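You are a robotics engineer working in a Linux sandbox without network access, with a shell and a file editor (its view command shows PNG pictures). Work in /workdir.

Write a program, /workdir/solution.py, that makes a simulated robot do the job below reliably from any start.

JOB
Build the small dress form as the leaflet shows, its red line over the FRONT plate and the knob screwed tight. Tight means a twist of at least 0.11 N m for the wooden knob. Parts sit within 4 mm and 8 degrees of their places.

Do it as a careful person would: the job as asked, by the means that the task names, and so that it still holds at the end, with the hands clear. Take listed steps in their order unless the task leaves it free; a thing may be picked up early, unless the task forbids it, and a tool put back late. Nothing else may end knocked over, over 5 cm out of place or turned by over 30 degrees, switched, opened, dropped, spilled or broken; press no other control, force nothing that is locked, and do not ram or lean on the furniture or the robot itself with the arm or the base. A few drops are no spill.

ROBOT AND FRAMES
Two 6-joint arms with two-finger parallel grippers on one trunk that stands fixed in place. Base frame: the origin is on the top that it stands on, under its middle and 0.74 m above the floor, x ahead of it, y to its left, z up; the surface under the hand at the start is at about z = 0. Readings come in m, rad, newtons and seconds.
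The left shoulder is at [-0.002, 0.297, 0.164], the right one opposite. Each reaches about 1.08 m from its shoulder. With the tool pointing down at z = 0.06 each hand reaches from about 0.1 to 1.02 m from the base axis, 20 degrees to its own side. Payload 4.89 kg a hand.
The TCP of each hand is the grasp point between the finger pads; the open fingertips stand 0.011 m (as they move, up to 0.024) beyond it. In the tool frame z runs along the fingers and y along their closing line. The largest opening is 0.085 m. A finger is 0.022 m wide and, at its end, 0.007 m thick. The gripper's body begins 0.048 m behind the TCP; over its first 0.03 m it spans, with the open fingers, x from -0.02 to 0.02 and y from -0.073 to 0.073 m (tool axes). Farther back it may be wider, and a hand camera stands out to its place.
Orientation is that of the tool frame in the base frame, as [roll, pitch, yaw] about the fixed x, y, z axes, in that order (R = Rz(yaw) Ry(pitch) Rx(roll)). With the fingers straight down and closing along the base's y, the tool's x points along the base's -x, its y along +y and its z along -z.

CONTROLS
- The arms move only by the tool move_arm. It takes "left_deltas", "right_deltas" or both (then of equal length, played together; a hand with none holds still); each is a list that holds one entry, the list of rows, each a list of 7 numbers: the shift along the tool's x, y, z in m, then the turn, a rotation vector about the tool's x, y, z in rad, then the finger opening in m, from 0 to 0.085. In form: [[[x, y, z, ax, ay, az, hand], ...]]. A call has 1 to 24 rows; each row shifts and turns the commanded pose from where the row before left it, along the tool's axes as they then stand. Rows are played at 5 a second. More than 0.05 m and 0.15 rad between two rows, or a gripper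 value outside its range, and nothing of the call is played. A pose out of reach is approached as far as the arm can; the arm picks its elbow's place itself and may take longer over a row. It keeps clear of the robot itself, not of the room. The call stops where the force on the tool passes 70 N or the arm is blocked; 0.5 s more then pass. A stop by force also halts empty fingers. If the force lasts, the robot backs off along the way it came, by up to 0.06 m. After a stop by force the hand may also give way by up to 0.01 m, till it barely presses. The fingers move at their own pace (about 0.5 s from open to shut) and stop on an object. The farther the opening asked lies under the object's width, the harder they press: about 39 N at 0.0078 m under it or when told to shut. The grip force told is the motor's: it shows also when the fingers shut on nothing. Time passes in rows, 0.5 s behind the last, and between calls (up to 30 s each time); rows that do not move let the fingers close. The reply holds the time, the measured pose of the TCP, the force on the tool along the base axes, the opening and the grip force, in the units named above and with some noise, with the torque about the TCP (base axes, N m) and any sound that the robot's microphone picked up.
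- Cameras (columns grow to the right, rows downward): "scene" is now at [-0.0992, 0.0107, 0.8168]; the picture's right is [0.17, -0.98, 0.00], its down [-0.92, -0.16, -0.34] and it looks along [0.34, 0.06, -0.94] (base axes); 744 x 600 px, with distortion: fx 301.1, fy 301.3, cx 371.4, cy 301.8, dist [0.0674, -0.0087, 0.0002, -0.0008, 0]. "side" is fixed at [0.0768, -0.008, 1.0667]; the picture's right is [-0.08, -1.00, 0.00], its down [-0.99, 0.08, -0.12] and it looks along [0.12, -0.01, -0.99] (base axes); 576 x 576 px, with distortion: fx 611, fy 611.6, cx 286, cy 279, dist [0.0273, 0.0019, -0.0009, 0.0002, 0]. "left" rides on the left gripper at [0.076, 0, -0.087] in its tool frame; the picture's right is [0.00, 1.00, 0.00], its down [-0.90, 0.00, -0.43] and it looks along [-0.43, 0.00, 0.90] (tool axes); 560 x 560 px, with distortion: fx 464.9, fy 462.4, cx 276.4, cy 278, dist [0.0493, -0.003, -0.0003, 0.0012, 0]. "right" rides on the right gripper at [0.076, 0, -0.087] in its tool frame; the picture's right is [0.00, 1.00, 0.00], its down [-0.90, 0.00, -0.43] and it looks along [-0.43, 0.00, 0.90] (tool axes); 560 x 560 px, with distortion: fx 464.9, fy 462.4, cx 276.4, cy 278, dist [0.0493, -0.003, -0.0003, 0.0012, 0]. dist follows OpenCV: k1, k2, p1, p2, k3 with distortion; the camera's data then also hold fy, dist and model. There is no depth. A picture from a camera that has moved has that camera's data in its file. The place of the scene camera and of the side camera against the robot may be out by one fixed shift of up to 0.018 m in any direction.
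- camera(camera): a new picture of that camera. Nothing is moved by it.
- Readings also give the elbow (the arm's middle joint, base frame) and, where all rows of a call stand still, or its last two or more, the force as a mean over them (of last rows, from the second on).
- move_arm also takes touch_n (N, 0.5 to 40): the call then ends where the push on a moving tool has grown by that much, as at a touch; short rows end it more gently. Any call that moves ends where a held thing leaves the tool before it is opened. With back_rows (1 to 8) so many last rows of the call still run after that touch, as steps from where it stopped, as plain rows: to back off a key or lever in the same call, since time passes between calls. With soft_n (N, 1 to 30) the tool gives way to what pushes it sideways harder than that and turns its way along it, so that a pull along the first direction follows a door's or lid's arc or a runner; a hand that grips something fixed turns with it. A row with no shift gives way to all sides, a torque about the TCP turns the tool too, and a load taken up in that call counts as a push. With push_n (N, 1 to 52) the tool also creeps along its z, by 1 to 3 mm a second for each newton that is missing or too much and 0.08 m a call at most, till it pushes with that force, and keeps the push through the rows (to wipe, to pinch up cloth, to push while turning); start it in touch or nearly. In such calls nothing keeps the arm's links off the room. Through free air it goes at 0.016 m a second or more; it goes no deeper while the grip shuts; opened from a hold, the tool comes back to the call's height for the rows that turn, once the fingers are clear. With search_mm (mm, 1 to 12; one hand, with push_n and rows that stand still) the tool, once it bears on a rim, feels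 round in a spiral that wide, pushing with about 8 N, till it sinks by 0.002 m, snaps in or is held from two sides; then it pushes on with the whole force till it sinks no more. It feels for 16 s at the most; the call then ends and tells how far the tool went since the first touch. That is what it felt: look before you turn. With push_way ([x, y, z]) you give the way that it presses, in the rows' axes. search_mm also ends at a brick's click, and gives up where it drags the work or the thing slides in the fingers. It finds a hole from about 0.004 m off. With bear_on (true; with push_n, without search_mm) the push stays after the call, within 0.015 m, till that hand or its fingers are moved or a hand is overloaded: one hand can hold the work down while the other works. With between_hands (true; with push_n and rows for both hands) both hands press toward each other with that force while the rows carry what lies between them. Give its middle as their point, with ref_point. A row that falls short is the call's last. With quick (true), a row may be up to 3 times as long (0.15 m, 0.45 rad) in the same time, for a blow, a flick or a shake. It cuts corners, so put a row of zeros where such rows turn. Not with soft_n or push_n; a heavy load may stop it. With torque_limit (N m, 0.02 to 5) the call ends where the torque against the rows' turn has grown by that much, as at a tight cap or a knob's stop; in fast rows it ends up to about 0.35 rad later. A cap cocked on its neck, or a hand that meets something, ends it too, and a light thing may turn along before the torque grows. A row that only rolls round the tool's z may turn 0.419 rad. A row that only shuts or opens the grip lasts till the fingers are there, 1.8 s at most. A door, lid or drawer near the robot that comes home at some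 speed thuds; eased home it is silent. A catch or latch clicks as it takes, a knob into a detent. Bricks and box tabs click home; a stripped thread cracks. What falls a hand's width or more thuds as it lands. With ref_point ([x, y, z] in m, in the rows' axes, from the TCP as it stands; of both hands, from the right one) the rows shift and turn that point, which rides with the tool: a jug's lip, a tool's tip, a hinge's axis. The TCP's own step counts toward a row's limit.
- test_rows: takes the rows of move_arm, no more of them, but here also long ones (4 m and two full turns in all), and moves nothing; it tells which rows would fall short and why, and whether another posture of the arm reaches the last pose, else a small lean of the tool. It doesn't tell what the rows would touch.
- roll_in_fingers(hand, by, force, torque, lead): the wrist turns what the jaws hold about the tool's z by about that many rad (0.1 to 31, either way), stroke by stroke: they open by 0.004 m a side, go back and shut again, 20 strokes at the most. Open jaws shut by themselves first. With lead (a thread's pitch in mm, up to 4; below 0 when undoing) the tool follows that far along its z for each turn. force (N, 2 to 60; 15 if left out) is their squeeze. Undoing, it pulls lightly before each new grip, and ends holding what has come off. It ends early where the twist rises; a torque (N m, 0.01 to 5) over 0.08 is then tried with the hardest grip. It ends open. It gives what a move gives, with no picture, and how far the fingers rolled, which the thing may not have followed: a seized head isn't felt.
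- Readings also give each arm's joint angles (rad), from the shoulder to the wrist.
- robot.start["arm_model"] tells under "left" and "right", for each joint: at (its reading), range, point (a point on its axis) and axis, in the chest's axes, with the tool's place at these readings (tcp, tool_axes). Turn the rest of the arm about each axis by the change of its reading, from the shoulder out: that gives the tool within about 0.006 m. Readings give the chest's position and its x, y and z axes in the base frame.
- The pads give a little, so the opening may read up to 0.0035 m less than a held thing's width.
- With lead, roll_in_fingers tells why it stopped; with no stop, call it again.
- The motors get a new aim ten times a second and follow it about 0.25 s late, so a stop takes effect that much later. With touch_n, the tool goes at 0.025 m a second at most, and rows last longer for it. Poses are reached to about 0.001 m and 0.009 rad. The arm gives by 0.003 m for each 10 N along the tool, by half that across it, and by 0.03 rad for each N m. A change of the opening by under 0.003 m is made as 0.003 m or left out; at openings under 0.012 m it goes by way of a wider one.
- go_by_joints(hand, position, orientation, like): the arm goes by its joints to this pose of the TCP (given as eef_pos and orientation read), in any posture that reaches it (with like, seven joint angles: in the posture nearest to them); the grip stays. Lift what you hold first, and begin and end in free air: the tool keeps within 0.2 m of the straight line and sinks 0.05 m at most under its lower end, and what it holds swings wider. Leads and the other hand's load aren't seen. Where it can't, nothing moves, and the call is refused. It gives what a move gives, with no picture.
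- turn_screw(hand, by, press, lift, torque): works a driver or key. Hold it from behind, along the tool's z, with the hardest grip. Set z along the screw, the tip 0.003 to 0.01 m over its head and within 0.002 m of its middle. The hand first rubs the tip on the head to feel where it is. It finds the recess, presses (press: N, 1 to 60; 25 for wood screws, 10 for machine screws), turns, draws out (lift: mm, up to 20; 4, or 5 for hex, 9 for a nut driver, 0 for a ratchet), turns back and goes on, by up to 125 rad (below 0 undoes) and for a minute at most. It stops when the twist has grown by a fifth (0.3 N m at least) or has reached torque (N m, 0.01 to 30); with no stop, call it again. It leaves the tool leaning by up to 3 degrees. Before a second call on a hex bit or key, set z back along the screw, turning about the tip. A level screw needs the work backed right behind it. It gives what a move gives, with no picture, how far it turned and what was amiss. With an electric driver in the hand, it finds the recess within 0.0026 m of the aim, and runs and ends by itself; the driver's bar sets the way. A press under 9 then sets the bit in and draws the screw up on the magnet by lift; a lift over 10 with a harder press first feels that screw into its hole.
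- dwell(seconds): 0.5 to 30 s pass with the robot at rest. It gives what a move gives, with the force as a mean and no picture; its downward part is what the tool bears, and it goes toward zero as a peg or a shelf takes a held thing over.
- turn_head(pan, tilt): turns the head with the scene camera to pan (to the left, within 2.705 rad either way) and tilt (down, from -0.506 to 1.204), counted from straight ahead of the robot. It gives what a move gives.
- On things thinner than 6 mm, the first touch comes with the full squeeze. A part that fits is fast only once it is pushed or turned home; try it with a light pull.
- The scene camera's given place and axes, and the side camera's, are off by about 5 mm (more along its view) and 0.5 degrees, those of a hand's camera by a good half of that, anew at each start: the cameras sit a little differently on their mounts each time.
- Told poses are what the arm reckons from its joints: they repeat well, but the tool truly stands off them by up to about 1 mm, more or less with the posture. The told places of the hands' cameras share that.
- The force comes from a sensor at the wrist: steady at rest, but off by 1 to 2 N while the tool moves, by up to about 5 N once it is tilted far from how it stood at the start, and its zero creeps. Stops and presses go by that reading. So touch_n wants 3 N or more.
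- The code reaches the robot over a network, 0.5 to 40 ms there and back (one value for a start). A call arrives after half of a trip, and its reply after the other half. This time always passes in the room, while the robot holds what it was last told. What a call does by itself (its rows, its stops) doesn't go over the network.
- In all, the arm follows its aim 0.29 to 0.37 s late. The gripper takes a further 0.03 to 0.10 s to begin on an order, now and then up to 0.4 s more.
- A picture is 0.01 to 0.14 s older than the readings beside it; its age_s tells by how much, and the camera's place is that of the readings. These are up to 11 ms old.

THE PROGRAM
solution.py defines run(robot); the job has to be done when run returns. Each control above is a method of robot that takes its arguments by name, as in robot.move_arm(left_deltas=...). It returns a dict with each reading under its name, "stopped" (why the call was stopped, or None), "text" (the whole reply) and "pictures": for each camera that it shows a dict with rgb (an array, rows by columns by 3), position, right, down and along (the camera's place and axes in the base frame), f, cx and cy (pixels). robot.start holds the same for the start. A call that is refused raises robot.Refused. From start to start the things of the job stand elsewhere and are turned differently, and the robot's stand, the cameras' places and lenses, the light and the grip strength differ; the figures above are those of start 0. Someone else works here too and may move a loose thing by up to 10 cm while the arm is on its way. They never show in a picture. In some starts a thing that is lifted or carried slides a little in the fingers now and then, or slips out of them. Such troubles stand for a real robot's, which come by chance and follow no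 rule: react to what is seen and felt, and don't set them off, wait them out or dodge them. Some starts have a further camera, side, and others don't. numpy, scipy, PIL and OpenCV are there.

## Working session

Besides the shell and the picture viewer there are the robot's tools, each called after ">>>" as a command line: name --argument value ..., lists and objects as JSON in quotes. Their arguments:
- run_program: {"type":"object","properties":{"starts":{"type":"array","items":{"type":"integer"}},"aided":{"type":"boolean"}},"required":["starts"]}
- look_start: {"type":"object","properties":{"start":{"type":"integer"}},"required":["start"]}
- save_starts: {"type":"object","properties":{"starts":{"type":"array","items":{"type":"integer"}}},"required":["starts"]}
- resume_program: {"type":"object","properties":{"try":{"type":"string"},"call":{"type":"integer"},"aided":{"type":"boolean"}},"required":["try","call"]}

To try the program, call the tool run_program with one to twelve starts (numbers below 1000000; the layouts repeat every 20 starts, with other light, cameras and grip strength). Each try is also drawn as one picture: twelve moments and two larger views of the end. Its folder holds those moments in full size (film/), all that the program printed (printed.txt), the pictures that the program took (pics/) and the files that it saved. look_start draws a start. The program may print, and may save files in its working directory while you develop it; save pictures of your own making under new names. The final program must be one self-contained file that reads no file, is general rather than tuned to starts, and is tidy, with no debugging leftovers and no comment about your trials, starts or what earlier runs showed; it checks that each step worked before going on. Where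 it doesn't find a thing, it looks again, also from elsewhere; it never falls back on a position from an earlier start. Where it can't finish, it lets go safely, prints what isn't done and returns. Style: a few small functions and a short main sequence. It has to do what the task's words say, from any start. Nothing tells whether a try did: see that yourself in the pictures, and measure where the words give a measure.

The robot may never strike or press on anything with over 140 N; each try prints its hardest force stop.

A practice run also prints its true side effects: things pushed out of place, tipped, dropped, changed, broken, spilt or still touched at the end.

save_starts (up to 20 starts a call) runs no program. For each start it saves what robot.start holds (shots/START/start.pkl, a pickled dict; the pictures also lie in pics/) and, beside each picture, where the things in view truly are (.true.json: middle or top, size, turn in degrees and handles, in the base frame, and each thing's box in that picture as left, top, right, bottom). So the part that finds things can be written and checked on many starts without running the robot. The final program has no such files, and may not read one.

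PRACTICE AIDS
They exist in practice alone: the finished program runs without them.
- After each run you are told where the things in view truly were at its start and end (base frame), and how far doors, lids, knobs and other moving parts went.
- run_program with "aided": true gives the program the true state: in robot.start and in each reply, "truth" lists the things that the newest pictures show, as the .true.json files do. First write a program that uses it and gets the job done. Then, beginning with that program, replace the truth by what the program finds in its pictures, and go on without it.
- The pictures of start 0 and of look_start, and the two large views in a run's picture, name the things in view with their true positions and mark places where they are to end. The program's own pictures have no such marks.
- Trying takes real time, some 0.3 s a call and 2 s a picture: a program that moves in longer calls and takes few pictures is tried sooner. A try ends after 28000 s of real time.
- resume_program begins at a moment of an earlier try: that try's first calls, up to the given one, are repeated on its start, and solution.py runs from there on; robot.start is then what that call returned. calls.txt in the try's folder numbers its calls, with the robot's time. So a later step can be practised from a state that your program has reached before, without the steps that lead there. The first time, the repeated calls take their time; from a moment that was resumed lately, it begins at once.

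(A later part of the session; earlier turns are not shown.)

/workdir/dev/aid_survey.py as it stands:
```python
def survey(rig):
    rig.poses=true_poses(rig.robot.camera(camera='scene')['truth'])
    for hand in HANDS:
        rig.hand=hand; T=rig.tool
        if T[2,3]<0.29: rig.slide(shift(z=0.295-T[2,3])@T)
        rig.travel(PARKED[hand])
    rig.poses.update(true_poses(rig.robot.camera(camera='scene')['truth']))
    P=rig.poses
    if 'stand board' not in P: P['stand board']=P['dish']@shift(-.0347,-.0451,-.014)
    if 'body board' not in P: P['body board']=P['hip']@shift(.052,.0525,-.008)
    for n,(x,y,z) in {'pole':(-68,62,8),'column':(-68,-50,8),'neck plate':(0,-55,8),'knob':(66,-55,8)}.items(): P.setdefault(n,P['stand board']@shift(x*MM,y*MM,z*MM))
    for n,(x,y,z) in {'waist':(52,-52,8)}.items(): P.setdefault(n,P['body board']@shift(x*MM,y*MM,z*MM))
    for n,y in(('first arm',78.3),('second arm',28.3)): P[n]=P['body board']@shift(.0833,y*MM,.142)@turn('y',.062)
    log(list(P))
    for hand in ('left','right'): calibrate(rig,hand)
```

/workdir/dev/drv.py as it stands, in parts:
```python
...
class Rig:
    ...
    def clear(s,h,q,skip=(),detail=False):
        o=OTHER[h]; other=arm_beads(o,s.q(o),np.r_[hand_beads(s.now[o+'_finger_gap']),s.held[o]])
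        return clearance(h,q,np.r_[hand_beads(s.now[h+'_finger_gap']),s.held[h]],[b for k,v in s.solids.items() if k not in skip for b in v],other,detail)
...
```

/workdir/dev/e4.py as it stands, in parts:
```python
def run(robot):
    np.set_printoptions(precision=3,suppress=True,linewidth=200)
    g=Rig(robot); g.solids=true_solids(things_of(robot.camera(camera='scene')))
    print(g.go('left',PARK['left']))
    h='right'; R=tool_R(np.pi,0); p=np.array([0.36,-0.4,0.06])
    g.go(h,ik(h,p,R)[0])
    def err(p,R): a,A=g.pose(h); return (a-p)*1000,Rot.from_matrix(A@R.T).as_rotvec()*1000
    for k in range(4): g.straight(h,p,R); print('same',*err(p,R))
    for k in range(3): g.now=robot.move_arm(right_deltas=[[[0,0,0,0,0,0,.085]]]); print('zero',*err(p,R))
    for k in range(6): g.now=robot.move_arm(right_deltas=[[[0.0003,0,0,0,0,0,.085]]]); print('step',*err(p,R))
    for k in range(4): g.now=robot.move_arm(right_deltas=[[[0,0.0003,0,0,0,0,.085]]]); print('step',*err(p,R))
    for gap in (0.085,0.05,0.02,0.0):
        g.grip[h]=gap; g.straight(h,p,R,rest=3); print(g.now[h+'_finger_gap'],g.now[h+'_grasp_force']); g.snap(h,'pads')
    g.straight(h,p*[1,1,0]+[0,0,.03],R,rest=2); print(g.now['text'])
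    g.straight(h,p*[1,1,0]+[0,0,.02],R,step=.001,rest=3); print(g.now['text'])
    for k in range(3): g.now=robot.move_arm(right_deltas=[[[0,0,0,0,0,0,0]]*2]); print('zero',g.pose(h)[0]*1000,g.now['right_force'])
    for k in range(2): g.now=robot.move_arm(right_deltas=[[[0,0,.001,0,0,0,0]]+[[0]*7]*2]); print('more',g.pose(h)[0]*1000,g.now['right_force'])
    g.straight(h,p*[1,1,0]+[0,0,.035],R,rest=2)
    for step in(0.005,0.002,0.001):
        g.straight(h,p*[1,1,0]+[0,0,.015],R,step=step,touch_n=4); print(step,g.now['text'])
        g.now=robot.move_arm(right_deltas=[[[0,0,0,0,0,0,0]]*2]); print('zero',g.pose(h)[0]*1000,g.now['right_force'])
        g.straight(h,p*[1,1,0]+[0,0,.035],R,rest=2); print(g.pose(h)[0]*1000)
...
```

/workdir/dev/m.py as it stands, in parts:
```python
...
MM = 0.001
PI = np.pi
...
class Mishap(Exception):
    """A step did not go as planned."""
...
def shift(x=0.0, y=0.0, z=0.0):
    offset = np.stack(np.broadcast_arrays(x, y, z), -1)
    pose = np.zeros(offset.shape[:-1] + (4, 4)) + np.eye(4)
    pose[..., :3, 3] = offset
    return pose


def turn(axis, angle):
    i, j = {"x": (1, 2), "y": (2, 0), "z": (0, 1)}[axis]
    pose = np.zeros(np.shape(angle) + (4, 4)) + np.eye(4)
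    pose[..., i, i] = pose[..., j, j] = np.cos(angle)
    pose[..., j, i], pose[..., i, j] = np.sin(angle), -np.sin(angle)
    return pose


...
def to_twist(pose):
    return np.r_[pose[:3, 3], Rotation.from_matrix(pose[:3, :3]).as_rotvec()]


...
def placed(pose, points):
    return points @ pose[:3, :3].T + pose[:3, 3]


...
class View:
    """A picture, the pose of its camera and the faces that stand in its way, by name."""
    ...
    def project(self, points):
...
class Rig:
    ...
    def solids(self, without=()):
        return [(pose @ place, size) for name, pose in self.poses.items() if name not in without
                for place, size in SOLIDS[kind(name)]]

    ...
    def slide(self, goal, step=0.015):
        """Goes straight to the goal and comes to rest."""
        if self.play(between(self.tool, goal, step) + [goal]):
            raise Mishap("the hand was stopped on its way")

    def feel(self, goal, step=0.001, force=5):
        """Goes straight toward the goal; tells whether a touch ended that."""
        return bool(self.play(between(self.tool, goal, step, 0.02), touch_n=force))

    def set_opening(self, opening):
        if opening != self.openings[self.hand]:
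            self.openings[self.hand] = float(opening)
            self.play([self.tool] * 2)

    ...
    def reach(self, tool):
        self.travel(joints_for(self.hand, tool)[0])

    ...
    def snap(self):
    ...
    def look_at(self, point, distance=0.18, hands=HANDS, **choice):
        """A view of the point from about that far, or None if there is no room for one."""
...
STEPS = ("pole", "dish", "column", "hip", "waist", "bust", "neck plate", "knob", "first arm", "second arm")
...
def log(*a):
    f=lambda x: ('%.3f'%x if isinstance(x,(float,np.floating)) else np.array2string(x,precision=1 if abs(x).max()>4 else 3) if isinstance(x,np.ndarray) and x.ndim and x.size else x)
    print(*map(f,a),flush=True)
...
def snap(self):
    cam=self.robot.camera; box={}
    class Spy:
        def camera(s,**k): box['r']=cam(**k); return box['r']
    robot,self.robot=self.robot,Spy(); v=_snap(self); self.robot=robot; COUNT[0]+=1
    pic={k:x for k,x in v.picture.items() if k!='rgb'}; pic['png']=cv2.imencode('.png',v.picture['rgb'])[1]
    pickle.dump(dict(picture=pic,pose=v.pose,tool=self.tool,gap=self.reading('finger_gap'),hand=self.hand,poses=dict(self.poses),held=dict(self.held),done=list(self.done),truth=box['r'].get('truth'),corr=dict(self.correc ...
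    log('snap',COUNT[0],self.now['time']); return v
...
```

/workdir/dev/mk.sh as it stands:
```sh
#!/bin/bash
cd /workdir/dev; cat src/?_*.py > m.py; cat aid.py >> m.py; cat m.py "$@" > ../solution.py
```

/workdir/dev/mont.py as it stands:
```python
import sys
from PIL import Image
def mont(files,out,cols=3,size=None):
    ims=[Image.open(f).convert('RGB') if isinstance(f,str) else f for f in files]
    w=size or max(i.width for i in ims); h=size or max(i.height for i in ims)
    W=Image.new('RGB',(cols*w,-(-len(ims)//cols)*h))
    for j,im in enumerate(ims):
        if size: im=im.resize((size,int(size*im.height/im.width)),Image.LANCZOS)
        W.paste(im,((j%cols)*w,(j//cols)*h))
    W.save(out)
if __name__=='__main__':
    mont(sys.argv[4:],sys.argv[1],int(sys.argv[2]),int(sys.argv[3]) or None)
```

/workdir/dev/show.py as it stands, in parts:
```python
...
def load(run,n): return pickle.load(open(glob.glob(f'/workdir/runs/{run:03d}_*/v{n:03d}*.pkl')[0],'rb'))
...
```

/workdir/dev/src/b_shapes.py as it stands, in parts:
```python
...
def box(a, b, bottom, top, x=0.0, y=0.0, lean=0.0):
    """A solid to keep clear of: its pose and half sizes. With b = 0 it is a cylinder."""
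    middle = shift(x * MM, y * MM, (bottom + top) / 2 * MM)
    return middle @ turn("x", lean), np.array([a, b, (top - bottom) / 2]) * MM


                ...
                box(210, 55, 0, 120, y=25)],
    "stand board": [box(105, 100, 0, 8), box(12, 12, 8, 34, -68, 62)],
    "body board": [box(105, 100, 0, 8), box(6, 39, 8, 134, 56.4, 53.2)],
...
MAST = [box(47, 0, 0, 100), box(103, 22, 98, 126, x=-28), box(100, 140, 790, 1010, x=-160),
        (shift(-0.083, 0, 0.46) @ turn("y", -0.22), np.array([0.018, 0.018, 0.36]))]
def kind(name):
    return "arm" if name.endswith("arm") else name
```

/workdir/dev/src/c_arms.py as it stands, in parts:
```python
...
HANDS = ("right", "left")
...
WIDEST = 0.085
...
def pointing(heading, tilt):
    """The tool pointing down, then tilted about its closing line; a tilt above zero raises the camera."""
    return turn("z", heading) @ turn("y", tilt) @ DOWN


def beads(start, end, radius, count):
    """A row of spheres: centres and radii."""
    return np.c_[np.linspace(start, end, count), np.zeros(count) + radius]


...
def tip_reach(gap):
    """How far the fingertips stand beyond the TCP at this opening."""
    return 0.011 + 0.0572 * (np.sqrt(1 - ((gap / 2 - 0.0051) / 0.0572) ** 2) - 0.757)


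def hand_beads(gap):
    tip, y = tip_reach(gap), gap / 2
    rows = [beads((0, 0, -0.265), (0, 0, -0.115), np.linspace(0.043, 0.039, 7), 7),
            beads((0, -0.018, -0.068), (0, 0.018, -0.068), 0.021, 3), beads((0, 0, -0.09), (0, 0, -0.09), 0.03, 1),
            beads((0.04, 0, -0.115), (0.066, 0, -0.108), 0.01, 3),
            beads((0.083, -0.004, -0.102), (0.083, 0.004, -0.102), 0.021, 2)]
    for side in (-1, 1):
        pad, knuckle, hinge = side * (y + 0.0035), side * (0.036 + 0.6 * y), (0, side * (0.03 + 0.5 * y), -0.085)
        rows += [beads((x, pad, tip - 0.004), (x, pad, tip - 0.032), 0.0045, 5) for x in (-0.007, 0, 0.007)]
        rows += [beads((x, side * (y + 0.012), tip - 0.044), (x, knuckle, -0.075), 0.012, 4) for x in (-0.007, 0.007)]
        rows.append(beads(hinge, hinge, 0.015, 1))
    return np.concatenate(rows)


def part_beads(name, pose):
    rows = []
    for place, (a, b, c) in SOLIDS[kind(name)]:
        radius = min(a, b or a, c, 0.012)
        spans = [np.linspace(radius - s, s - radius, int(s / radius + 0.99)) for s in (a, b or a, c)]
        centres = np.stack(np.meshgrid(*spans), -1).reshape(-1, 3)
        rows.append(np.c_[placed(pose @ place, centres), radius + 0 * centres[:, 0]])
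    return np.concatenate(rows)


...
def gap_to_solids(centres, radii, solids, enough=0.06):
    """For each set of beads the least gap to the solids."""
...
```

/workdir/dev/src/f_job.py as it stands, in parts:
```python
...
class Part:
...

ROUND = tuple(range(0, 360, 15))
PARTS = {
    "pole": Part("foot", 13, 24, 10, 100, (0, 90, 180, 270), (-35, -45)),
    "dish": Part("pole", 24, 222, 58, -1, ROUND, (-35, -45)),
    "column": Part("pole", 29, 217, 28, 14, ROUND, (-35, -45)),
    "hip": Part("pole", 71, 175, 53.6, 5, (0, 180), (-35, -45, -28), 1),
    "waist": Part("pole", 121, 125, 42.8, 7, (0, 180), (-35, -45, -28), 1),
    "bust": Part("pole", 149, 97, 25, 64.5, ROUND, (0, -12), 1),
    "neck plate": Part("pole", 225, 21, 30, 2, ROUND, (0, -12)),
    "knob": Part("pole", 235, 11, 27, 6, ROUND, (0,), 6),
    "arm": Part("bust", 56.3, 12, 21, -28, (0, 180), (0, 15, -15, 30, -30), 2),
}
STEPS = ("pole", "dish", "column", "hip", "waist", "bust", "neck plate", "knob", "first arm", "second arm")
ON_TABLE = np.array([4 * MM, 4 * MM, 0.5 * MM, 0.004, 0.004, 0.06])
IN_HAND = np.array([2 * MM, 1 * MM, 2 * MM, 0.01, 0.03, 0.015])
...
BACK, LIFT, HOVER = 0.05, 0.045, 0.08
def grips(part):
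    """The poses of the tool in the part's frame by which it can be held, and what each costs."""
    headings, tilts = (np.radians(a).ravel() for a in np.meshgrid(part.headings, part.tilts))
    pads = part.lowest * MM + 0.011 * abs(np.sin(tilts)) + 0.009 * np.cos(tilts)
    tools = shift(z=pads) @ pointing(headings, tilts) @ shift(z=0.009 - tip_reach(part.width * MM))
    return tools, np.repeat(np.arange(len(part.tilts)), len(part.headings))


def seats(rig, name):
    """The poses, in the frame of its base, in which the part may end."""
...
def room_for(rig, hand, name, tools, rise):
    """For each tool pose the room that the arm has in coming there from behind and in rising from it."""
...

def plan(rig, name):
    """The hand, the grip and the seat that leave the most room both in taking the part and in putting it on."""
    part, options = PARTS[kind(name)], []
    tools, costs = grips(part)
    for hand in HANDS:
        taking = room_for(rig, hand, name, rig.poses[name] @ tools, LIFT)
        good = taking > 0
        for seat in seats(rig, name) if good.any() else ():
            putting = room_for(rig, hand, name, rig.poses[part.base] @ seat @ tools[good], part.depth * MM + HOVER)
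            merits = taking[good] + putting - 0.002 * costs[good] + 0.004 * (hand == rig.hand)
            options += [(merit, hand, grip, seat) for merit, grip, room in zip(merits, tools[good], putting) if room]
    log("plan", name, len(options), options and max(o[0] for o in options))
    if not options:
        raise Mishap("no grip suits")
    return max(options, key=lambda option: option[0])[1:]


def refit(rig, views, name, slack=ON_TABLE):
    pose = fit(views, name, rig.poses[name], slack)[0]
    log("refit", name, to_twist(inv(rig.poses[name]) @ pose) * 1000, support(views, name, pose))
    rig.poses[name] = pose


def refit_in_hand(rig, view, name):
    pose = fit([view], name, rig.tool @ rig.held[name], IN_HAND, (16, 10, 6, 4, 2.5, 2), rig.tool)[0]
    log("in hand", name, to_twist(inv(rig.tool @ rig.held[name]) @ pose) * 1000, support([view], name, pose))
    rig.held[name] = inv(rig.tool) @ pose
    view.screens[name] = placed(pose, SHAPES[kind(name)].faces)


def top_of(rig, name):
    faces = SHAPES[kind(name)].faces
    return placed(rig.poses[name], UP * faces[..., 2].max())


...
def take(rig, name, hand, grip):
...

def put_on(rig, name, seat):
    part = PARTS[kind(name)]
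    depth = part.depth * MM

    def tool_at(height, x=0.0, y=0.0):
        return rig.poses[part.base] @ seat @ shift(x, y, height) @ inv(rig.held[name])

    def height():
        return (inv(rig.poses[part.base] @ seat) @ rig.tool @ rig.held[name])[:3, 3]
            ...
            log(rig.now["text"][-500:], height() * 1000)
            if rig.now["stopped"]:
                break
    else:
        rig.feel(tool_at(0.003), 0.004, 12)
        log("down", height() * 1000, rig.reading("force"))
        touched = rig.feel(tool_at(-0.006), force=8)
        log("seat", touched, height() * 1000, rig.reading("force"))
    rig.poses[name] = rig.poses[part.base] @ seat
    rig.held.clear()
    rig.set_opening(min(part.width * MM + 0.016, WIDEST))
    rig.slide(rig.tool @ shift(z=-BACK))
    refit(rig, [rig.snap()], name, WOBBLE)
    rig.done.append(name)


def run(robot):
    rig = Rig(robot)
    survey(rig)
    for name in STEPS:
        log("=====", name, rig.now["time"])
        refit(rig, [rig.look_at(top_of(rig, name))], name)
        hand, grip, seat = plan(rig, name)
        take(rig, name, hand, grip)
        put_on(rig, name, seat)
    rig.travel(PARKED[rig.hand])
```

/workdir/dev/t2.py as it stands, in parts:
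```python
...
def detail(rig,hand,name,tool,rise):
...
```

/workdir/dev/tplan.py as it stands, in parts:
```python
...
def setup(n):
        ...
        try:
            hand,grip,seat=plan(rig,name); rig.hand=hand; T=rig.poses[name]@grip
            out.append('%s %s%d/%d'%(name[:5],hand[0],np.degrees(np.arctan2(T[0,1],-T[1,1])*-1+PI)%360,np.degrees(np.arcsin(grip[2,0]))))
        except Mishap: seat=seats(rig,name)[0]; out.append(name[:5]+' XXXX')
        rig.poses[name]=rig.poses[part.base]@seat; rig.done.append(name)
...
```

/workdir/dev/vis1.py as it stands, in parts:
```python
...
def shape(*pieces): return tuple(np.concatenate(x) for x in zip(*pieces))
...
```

```bash
cd /workdir/dev; python3 - <<'E'
s=open('src/f_job.py').read()
a=s.index('ROUND = tuple'); b=s.index('STEPS =')
s=s[:a]+'''ROUND = tuple(range(0, 360, 15))
PARTS = {
    "pole": Part("foot", 13, 24, 10, 100, (0, 90, 180, 270), (-35, -45)),
    "dish": Part("pole", 24, 222, 58, -1, ROUND, (-35, -45, 0)),
    "column": Part("pole", 29, 217, 28, 14, ROUND, (-35, -45, 0)),
    "hip": Part("pole", 71, 175, 53.6, 5, (0, 180), (-35, -28, -22, -45, 65, 55, 0, 15, -12, 30), 1),
    "waist": Part("pole", 121, 125, 42.8, 7, (0, 180), (-35, -28, -22, -45, 65, 55, 0, 15, -12, 30), 1),
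    "bust": Part("pole", 149, 97, 25, 64.5, ROUND, (0, -12), 1),
    "neck plate": Part("pole", 225, 21, 30, 2, ROUND, (0, -12)),
    "knob": Part("pole", 235, 11, 27, 6, ROUND, (0,), 6),
    "arm": Part("bust", 56.3, 12, 21, -28, (0, 180), (0, 15, -15, 30, -30), 2),
}
ASIDE = {-28: -4, -22: -9, 55: 8}       # by tilt: how far beside the bore the fingers hold, to clear the pole
'''+s[b:]
s=s.replace('''    tools = shift(z=pads) @ pointing(headings, tilts) @ shift(z=0.009 - tip_reach(part.width * MM))
''','''    aside = np.repeat([ASIDE.get(tilt, 0) * MM for tilt in part.tilts], len(part.headings))
    depth = 0.009 - tip_reach(part.width * MM)
    tools = turn("z", headings) @ shift(aside, 0, pads) @ pointing(0, tilts) @ shift(z=depth)
''')
a=s.index('def plan('); b=s.index('def refit(')
s=s[:a]+'''def merits(rig, name, pose, rise=LIFT, among=None):
    """By hand and grip, how well the part can be taken from this pose or brought to it; zero where it can't."""
    tools, costs = grips(PARTS[kind(name)])
    table = np.zeros((len(HANDS), len(tools)))
    for row, hand, chosen in zip(table, HANDS, table == 0 if among is None else among > 0):
        if chosen.any():
            row[chosen] = room_for(rig, hand, name, pose @ tools[chosen], rise)
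    return table * 0.95 ** costs


def free_places(rig, name):
    """Poses, in no order, in which the part could stand on the bare table."""
    rng = np.random.default_rng(0)
    for x, y, yaw in rng.uniform([0.12, -0.45, 0], [0.45, 0.45, 2 * PI], (1500, 3)):
        pose = shift(x, y) @ turn("z", yaw)
        part = part_beads(name, pose)
        if gap_to_solids(part[None, :, :3], part[:, 3], rig.solids(without=[name]) + MAST)[0] > 0.02:
            yield pose


def plan(rig, name):
    """The hand and the grip for the part, and its seat; or, where no grip suits both, a place for a new grip."""
    part = PARTS[kind(name)]
    taking = merits(rig, name, rig.poses[name]) * [[1 + 0.1 * (hand == rig.hand)] for hand in HANDS]
    ends = seats(rig, name)
    putting = np.array([merits(rig, name, rig.poses[part.base] @ seat, part.depth * MM + HOVER) for seat in ends])
    table, final = taking * putting, (taking * putting).any()
    log("plan", name, (taking > 0).sum(1), (putting > 0).sum((0, 2)), (table > 0).sum())
    if not final:
        ends, table = [], []
        for place in free_places(rig, name):
            onward = (merits(rig, name, place, among=putting.max(0)) * putting).max()
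            there = merits(rig, name, place, among=taking * onward)
            if there.any():
                ends.append(place)
                table.append(taking * there * onward)
            if len(ends) == 10:
                break
    if not ends:
        raise Mishap("no grip suits")
    end, hand, grip = np.unravel_index(np.argmax(table), np.shape(table))
    return HANDS[hand], grips(part)[0][grip], ends[end], final


'''+s[b:]
s=s.replace('''        refit(rig, [rig.look_at(top_of(rig, name))], name)
        hand, grip, seat = plan(rig, name)
        take(rig, name, hand, grip)
        put_on(rig, name, seat)
''','''        while name not in rig.done:
            refit(rig, [rig.look_at(top_of(rig, name))], name)
            hand, grip, end, final = plan(rig, name)
            take(rig, name, hand, grip)
            (put_on if final else set_down)(rig, name, end)
''')
s=s.replace('''    rig.poses[name] = rig.poses[part.base] @ seat
    rig.held.clear()
    rig.set_opening(min(part.width * MM + 0.016, WIDEST))
    rig.slide(rig.tool @ shift(z=-BACK))
''','''    let_go(rig, name, rig.poses[part.base] @ seat)
''')
s=s.replace('''def put_on(''','''def let_go(rig, name, pose):
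    rig.poses[name] = pose
    rig.held.clear()
    rig.set_opening(min(PARTS[kind(name)].width * MM + 0.016, WIDEST))
    rig.slide(rig.tool @ shift(z=-BACK))


def set_down(rig, name, place):
    rig.reach(shift(z=LIFT) @ place @ inv(rig.held[name]))
    refit_in_hand(rig, rig.snap(), name)
    rig.slide(shift(z=0.008) @ place @ inv(rig.held[name]))
    touched = rig.feel(shift(z=-0.008) @ place @ inv(rig.held[name]))
    log("set down", touched, to_twist(inv(place) @ rig.tool @ rig.held[name]) * 1000)
    let_go(rig, name, place)


def put_on(''')
open('src/f_job.py','w').write(s)
s=open('src/b_shapes.py').read()
s=s.replace('''[box(105, 100, 0, 8), box(12, 12, 8, 34, -68, 62)]''','''[box(105, 100, 0, 8), box(12, 12, 8, 34, -68, 62), box(6, 6, 8, 30, 35, 45)]''')
open('src/b_shapes.py','w').write(s)
s=open('tplan.py').read()
s=s.replace('''            hand,grip,seat=plan(rig,name); rig.hand=hand; T=rig.poses[name]@grip
            out.append('%s %s%d/%d'%(name[:5],hand[0],np.degrees(np.arctan2(T[0,1],-T[1,1])*-1+PI)%360,np.degrees(np.arcsin(grip[2,0]))))
''','''          for k in range(3):
            hand,grip,seat,final=plan(rig,name); rig.hand=hand; T=rig.poses[name]@grip
            out.append('%s %s%d/%d'%(name[:4],hand[0],np.degrees(np.arctan2(-T[0,1],T[1,1]))%360,round(np.degrees(np.arcsin(grip[2,0])))))
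            if final: break
            rig.poses[name]=seat; out[-1]+=' >%.2f,%.2f'%tuple(seat[:2,3])
''').replace("' | '","'|'")
open('tplan.py','w').write(s)
E
./mk.sh aid_survey.py; export OMP_NUM_THREADS=1 OPENBLAS_NUM_THREADS=1; (python3 tplan.py 0 1 2 3 4 5 6 7 8 9 & python3 tplan.py 10 11 12 13 14 15 16 17 18 19; wait) | sort -n
```

```text
Traceback (most recent call last):
  File "/workdir/dev/tplan.py", line 22, in <module>
    hand,grip,seat,final=plan(rig,name); rig.hand=hand; T=rig.poses[name]@grip
                         ~~~~^^^^^^^^^^
  File "/workdir/dev/m.py", line 708, in plan
    if not ends:
           ^^^^
ValueError: The truth value of an array with more than one element is ambiguous. Use a.any() or a.all()
Traceback (most recent call last):
  File "/workdir/dev/tplan.py", line 22, in <module>
    hand,grip,seat,final=plan(rig,name); rig.hand=hand; T=rig.poses[name]@grip
                         ~~~~^^^^^^^^^^
  File "/workdir/dev/m.py", line 708, in plan
    if not ends:
           ^^^^
ValueError: The truth value of an array with more than one element is ambiguous. Use a.any() or a.all()
```

```bash
cd /workdir/dev; sed -i 's/    if not ends:/    if not len(ends):/' src/f_job.py; ./mk.sh aid_survey.py; export OMP_NUM_THREADS=1 OPENBLAS_NUM_THREADS=1; (python3 tplan.py 0 1 2 3 4 5 6 7 8 9 & python3 tplan.py 10 11 12 13 14 15 16 17 18 19; wait) | sort -n
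```

```text
0 pole r180/-35|dish r345/-35|colu l90/-35|hip l93/-28|wais r272/-22|bust XXXX|neck r135/0|knob l90/0|firs l272/15|seco l272/0 82s
1 pole r178/-35|dish l118/-35|colu l72/-35|hip l83/-22 >0.36,-0.38|hip r22/55|wais r263/-35|bust r173/-12|neck r72/0|knob l192/0|firs l263/15|seco l263/0 8s
2 pole r180/-35|dish r345/-35|colu l90/-35|hip l265/15 >0.32,0.31|hip l52/65|wais r265/-35|bust r174/-12|neck r149/0|knob l74/0|firs l265/15|seco l265/0 6s
3 pole r178/-35|dish r192/-35|colu l88/-35|hip l269/15 >0.41,0.43|hip l164/-35|wais r269/-45|bust r179/-12|neck r58/0|knob l328/0|firs l269/15|seco l269/0 6s
4 pole r180/-35|dish r224/-35|colu r135/-35|hip l271/15 >0.45,0.38|hip l104/55|wais r274/-45|bust r181/-12|neck r210/0|knob l240/0|firs l272/15|seco l272/0 6s
5 pole r93/-35|dish r214/-35|colu l93/-35|hip l274/15 >0.43,0.42|hip l185/-35|wais r274/-35|bust r183/-12|neck r228/0|knob l304/0|firs l275/15|seco l275/0 6s
6 pole r180/-35|dish r345/-35|colu l90/-35|hip l269/15 >0.44,0.38|hip l269/-35|wais r88/55|bust r179/-12|neck r149/0|knob l240/0|firs l269/15|seco l269/0 6s
7 pole r180/-35|dish r345/-35|colu l90/-35|hip l284/15 >0.41,0.43|hip l164/-35|waist XXXX|bust l13/0|neck l90/-12|knob l90/0|firs l284/15|seco l284/0 14s
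8 pole r176/-35|dish r190/-35|colu l86/-35|hip l263/15 >0.41,0.43|hip l164/-35|waist XXXX|bust l263/0|neck l101/-12|knob l341/0|first XXXX|seco l263/0 32s
9 pole r176/-35|dish r207/-35|colu l87/-35|hip l91/-28|wais r271/-35|bust r91/0|neck r117/0|knob l221/0|firs l271/15|seco l271/0 5s
10 pole r181/-35|dish r346/-35|colu l91/-35|hip l90/-28|wais r272/-35|bust r181/-12|neck r61/0|knob l301/0|firs l272/15|seco l272/0 5s
11 pole r180/-35|dish l210/-35|colu l90/-35|hip l88/-28 >0.38,0.38|hip l95/-22|wais r268/-35|bust r178/-12|neck r210/0|knob l74/0|firs l268/15|seco l268/0 6s
12 pole r180/-35|dish r345/-35|colu r135/-35|hip l271/15 >0.41,0.43|hip l164/-35|wais r91/55 >0.36,-0.38|wais l22/-22|bust l181/0|neck l105/-12|knob l90/0|firs l271/15|seco l271/0 15s
13 pole r180/-35|dish r345/-35|colu l90/-35|hip r297/-35 >0.24,0.06|hip l115/-35|wais l297/-35|bust l298/0|neck l90/-12|knob l345/0|firs r297/15|seco l297/0 6s
14 pole r180/-35|dish r194/-35|colu r135/-35|hip l271/15 >0.44,0.38|hip l269/-35|wais r91/55|bust r181/-12|neck r330/0|knob l285/0|firs l272/15|seco l272/0 8s
15 pole r180/-35|dish l120/-35|colu l90/-35|hip r264/-28 >0.36,-0.38|hip r22/55|wais r264/-45|bust r174/-12|neck r224/0|knob l74/0|firs l264/15|seco l264/0 7s
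16 pole r178/-35|dish r208/-35|colu l88/-35|hip l291/0 >0.22,-0.39|hip r1/55|wais r291/-45|bust r199/-12|neck r58/0|knob l283/0|firs l291/15|seco l291/0 8s
17 pole r180/-35|dish r345/-35|colu l90/-35|hip l91/-22|wais r271/-35 >0.43,0.31|wais l159/-28|bust l271/0|neck l90/-12|knob l74/0|firs l271/15|seco l91/0 13s
18 pole r178/-35|dish r208/-35|colu l88/-35|hip l88/-22 >0.25,0.44|hip l332/65|wais r267/-35|bust l357/0|neck l103/-12|knob l283/0|firs l267/15|seco l87/0 6s
19 pole r180/-35|dish r270/-35|colu r165/-35|hip l79/-28|wais r259/-35 >0.37,0.37|wais l225/-35|bust l79/0|neck l90/-12|knob l330/0|firs l259/15|seco l259/0 7s
```

```bash
cd /workdir/dev; cat > t3.py <<'E'
from t2 import *
def G(part,hd,tilt,off=0,w=None):
    t=np.radians(tilt); pads=part.lowest*MM+.011*abs(np.sin(t))+.009*np.cos(t)
    return turn('z',np.radians(hd))@shift(x=off*MM,z=pads)@pointing(0,t)@shift(z=.009-tip_reach(part.width*MM))
for n,target in((7,'waist'),(8,'waist'),(8,'first arm'),(12,'waist')):
    rig=setup(n)
    for name in STEPS:
        part=PARTS[kind(name)]; ss=seats(rig,name)
        if name==target:
          print(n,name,rig.poses[name][:3,3])
          for hand in HANDS:
            for hd in(0,180,90,270) if name=='waist' else (0,180):
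              print(hand[0],'%3d'%hd,*['%9s'%detail(rig,hand,name,rig.poses[name]@G(part,hd,t),LIFT) for t in(-45,-35,-22,-12,-6,0,6,15,30,45,55,65)])
              if 'arm' in name:
                for s in ss: print('  put',*['%9s'%detail(rig,hand,name,rig.poses['bust']@s@G(part,hd,t),.092) for t in(-45,-35,-22,-12,-6,0,6,15,30,45,55,65)])
          break
        rig.poses[name]=rig.poses[part.base]@ss[0]; rig.done.append(name)
E
python3 t3.py
```

```text
7 waist [ 0.077 -0.278  0.008]
r   0     mast1   room-18   room-92        ik        ik        ik        ik        ik        ik        ik        ik        ik
r 180        ik        ik        ik        ik        ik        ik        ik        ik   room-49     mast1   mast-29   mast-46
r  90        ik        ik        ik        ik        ik        ik        ik        ik  robot-58  body -40  body -41  body -41
r 270        ik        ik        ik        ik        ik        ik        ik        ik        ik        ik        ik        ik
l   0   mast-53   pole-34    pole-1    body 4    body 0    body 0    body 0  robot-12  robot-50        ik        ik        ik
l 180        ik        ik        ik        ik        ik        ik        ik        ik        ik        ik        ik        ik
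l  90  robot-21  robot-16  robot-13   robot-7   robot-4    robot0    robot4   body -1  body -33  body -40  leafl-46  leafl-45
l 270  body -40  body -39  body -26  body -26  body -23  body -15   body -6   robot-9  robot-16  robot-21  robot-30  robot-29
8 waist [ 0.092 -0.29   0.008]
r   0   pole-12     room0   room-55        ik        ik        ik        ik        ik        ik        ik        ik        ik
r 180        ik        ik        ik        ik        ik        ik        ik        ik   room-24   pole-12   pole-36    hip-39
r  90        ik        ik        ik        ik        ik        ik        ik        ik  robot-82  robot-60  body -45  body -44
r 270        ik        ik        ik        ik        ik        ik        ik        ik        ik        ik        ik  robot-21
l   0   pole-38   pole-36    pole-5    body 2    body 0    body 0    body 0  robot-25  robot-73        ik        ik        ik
l 180        ik  robot-92  robot-85  robot-75  robot-61  robot-48  robot-34  robot-12   pole-41   pole-38    hip-57    hip-52
l  90   robot-3   robot-5  robot-10  robot-11  robot-11  robot-11  robot-10   robot-6  body -33  body -43  body -45  leafl-46
l 270  body -43  body -39  body -23  body -23  body -23  body -15  robot-11  robot-11   robot-7   robot-3   mast-12   mast-34
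8 first arm [ 0.218 -0.337  0.142]
r   0    body 4    body 9        OK    secon9    body 4  body -25  robot-54  robot-75  robot-75  robot-73  robot-86  robot-96
  put   knob-33   knob-24    knob-6     knob6     room7    room-6   room-17   room-23     room0        OK   body -7  body -29
  put   knob-33   knob-24    knob-6     knob6        OK        OK        OK        OK        OK        OK        OK        OK
r 180        ik        ik  robot-80  robot-83  robot-54  body -25    body 4        OK        OK    body 4    body 0   body -6
  put        OK        OK   room-18   room-23   room-17    room-6     room7     knob2   knob-18   knob-33   knob-24  neck -18
  put        OK        OK        OK        OK        OK        OK        OK     knob2   knob-18   knob-33   knob-24      jump
l   0    knob-5    body 9        OK    secon9    secon9    secon8    secon9     mast7        ik        ik        ik        ik
  put   knob-33   knob-24    knob-6     knob6        OK        OK        OK        OK        OK        OK        OK        OK
  put   knob-33   knob-24    knob-6     knob6        OK        OK        OK        OK        OK        OK        ik        ik
l 180        ik        ik        ik    secon9    secon9    secon8    secon9        OK        OK    knob-5   bust-21   bust-11
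  put        ik        OK        OK        OK        OK        OK        OK     knob2   knob-18   knob-33   knob-24  neck -18
  put        OK        OK        OK        OK        OK        OK        OK     knob2   knob-18   knob-33   knob-24  neck -18
12 waist [ 0.074 -0.28   0.008]
r   0        OK    room-8   room-79        ik        ik        ik        ik        ik        ik        ik        ik        ik
r 180        ik        ik        ik        ik        ik        ik        ik        ik   room-37        OK        OK   mast-29
r  90        ik        ik        ik        ik        ik        ik        ik        ik  robot-85  robot-52  body -41  body -41
r 270        ik        ik        ik        ik        ik        ik        ik        ik        ik        ik        ik  robot-24
l   0   mast-51   pole-32   pole-40     pole0    body 0    body 0    body 0  robot-18  robot-67        ik        ik        ik
l 180        ik        ik  robot-81  robot-67  robot-54  robot-40  robot-27   pole-13   pole-46   mast-51   mast-60        ik
l  90   robot-2   robot-4   robot-4   robot-5   robot-5   robot-4   robot-3   body -2  body -33  body -40  body -41  leafl-46
l 270  body -40  body -39  body -26  body -26  body -23  body -15   body -6   robot-5   robot-4   robot-2   mast-15   mast-35
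```

```bash
cd /workdir/dev; python3 - <<'E'
s=open('src/c_arms.py').read()
a=s.index('def hand_beads('); b=s.index('def part_beads(')
s=s[:a]+'''def hand_beads(gap, leeway=0.0):
    """The wrist, the camera and the fingers; the leeway thins the fingers for work close to things."""
    tip, y = tip_reach(gap), gap / 2
    crank = np.arccos((y - 0.0055) / 0.0575) - 0.99
    knuckle, follower = np.array([0, 0.0306 + 0.0317 * np.cos(crank), 0.0317 * np.sin(crank) - 0.0835]), (0, y, tip)
    finger = np.concatenate(
        [beads((x, y + 0.0035, tip - 0.004), (x, y + 0.0035, tip - 0.032), 0.0035, 5) for x in (-0.007, 0, 0.007)]
        + [beads((x, 0.013, -0.0775), np.add(follower, (x, 0.008, -0.044)), 0.008, 4) for x in (-0.011, 0.011)]
        + [beads(knuckle, np.add(follower, (0, 0.025, -0.051)), 0.0075, 5), beads((0, 0.04, -0.08), knuckle, 0.008, 2),
           beads(np.add(follower, (0, 0.009, -0.02)), np.add(follower, (0, 0.016, -0.042)), 0.007, 3)])
    finger[:, 3] -= leeway
    return np.r_[beads((0, 0, -0.265), (0, 0, -0.115), np.linspace(0.043, 0.039, 7), 7),
                 beads((0, -0.018, -0.068), (0, 0.018, -0.068), 0.021, 3),
                 beads((0, -0.012, -0.09), (0, 0.012, -0.09), 0.03, 2),
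                 beads((0.04, 0, -0.115), (0.066, 0, -0.108), 0.01, 3),
                 beads((0.083, -0.004, -0.102), (0.083, 0.004, -0.102), 0.021, 2), finger, finger * [1, -1, 1, 1]]


'''+s[b:]
open('src/c_arms.py','w').write(s)
E
./mk.sh aid_survey.py; cat > t4.py <<'E'
from m import *
import pickle
from mont import *
ims=[]
def ov(pic,tool,gap,size=450):
    pose=shift(*pic['position']); pose[:3,:3]=np.c_[pic['right'],pic['down'],pic['along']]; v=View(pic,pose,{})
    B=hand_beads(gap); X=placed(tool,B[:,:3]); uv=v.project(X); d=(X-pose[:3,3])@pose[:3,2]; r=pic['f']*B[:,3]/d
    c=v.project(placed(tool,np.array([0,0,-.07]))); w=pic['f']*.26/d.mean(); k=size/w; M=np.array([[k,0,size/2-k*c[0]],[0,k,size/2-k*c[1]]])
    im=cv2.warpAffine(pic['rgb'],M,(size,size),flags=cv2.INTER_CUBIC); im=(255*(im/255.)**.6).astype(np.uint8)
    for u,a in zip(uv@M[:,:2].T+M[:,2],r*k): cv2.circle(im,tuple(map(int,u)),int(abs(a)),(0,255,255),1)
    return Image.fromarray(im)
for n,c,h in((13,'side','left'),(2,'scene','left'),(2,'side','right'),(5,'scene','left')):
    s=pickle.load(open(f'../shots/{n}/start.pkl','rb')); T=shift(*s[h+'_eef_pos']); T[:3,:3]=Rotation.from_euler('xyz',s[h+'_orientation']).as_matrix()
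    ims.append(ov(s['pictures'][c],T,.085))
mont(ims,'../pics/a.png',4)
E
python3 t4.py
```

```text
(no output)
```

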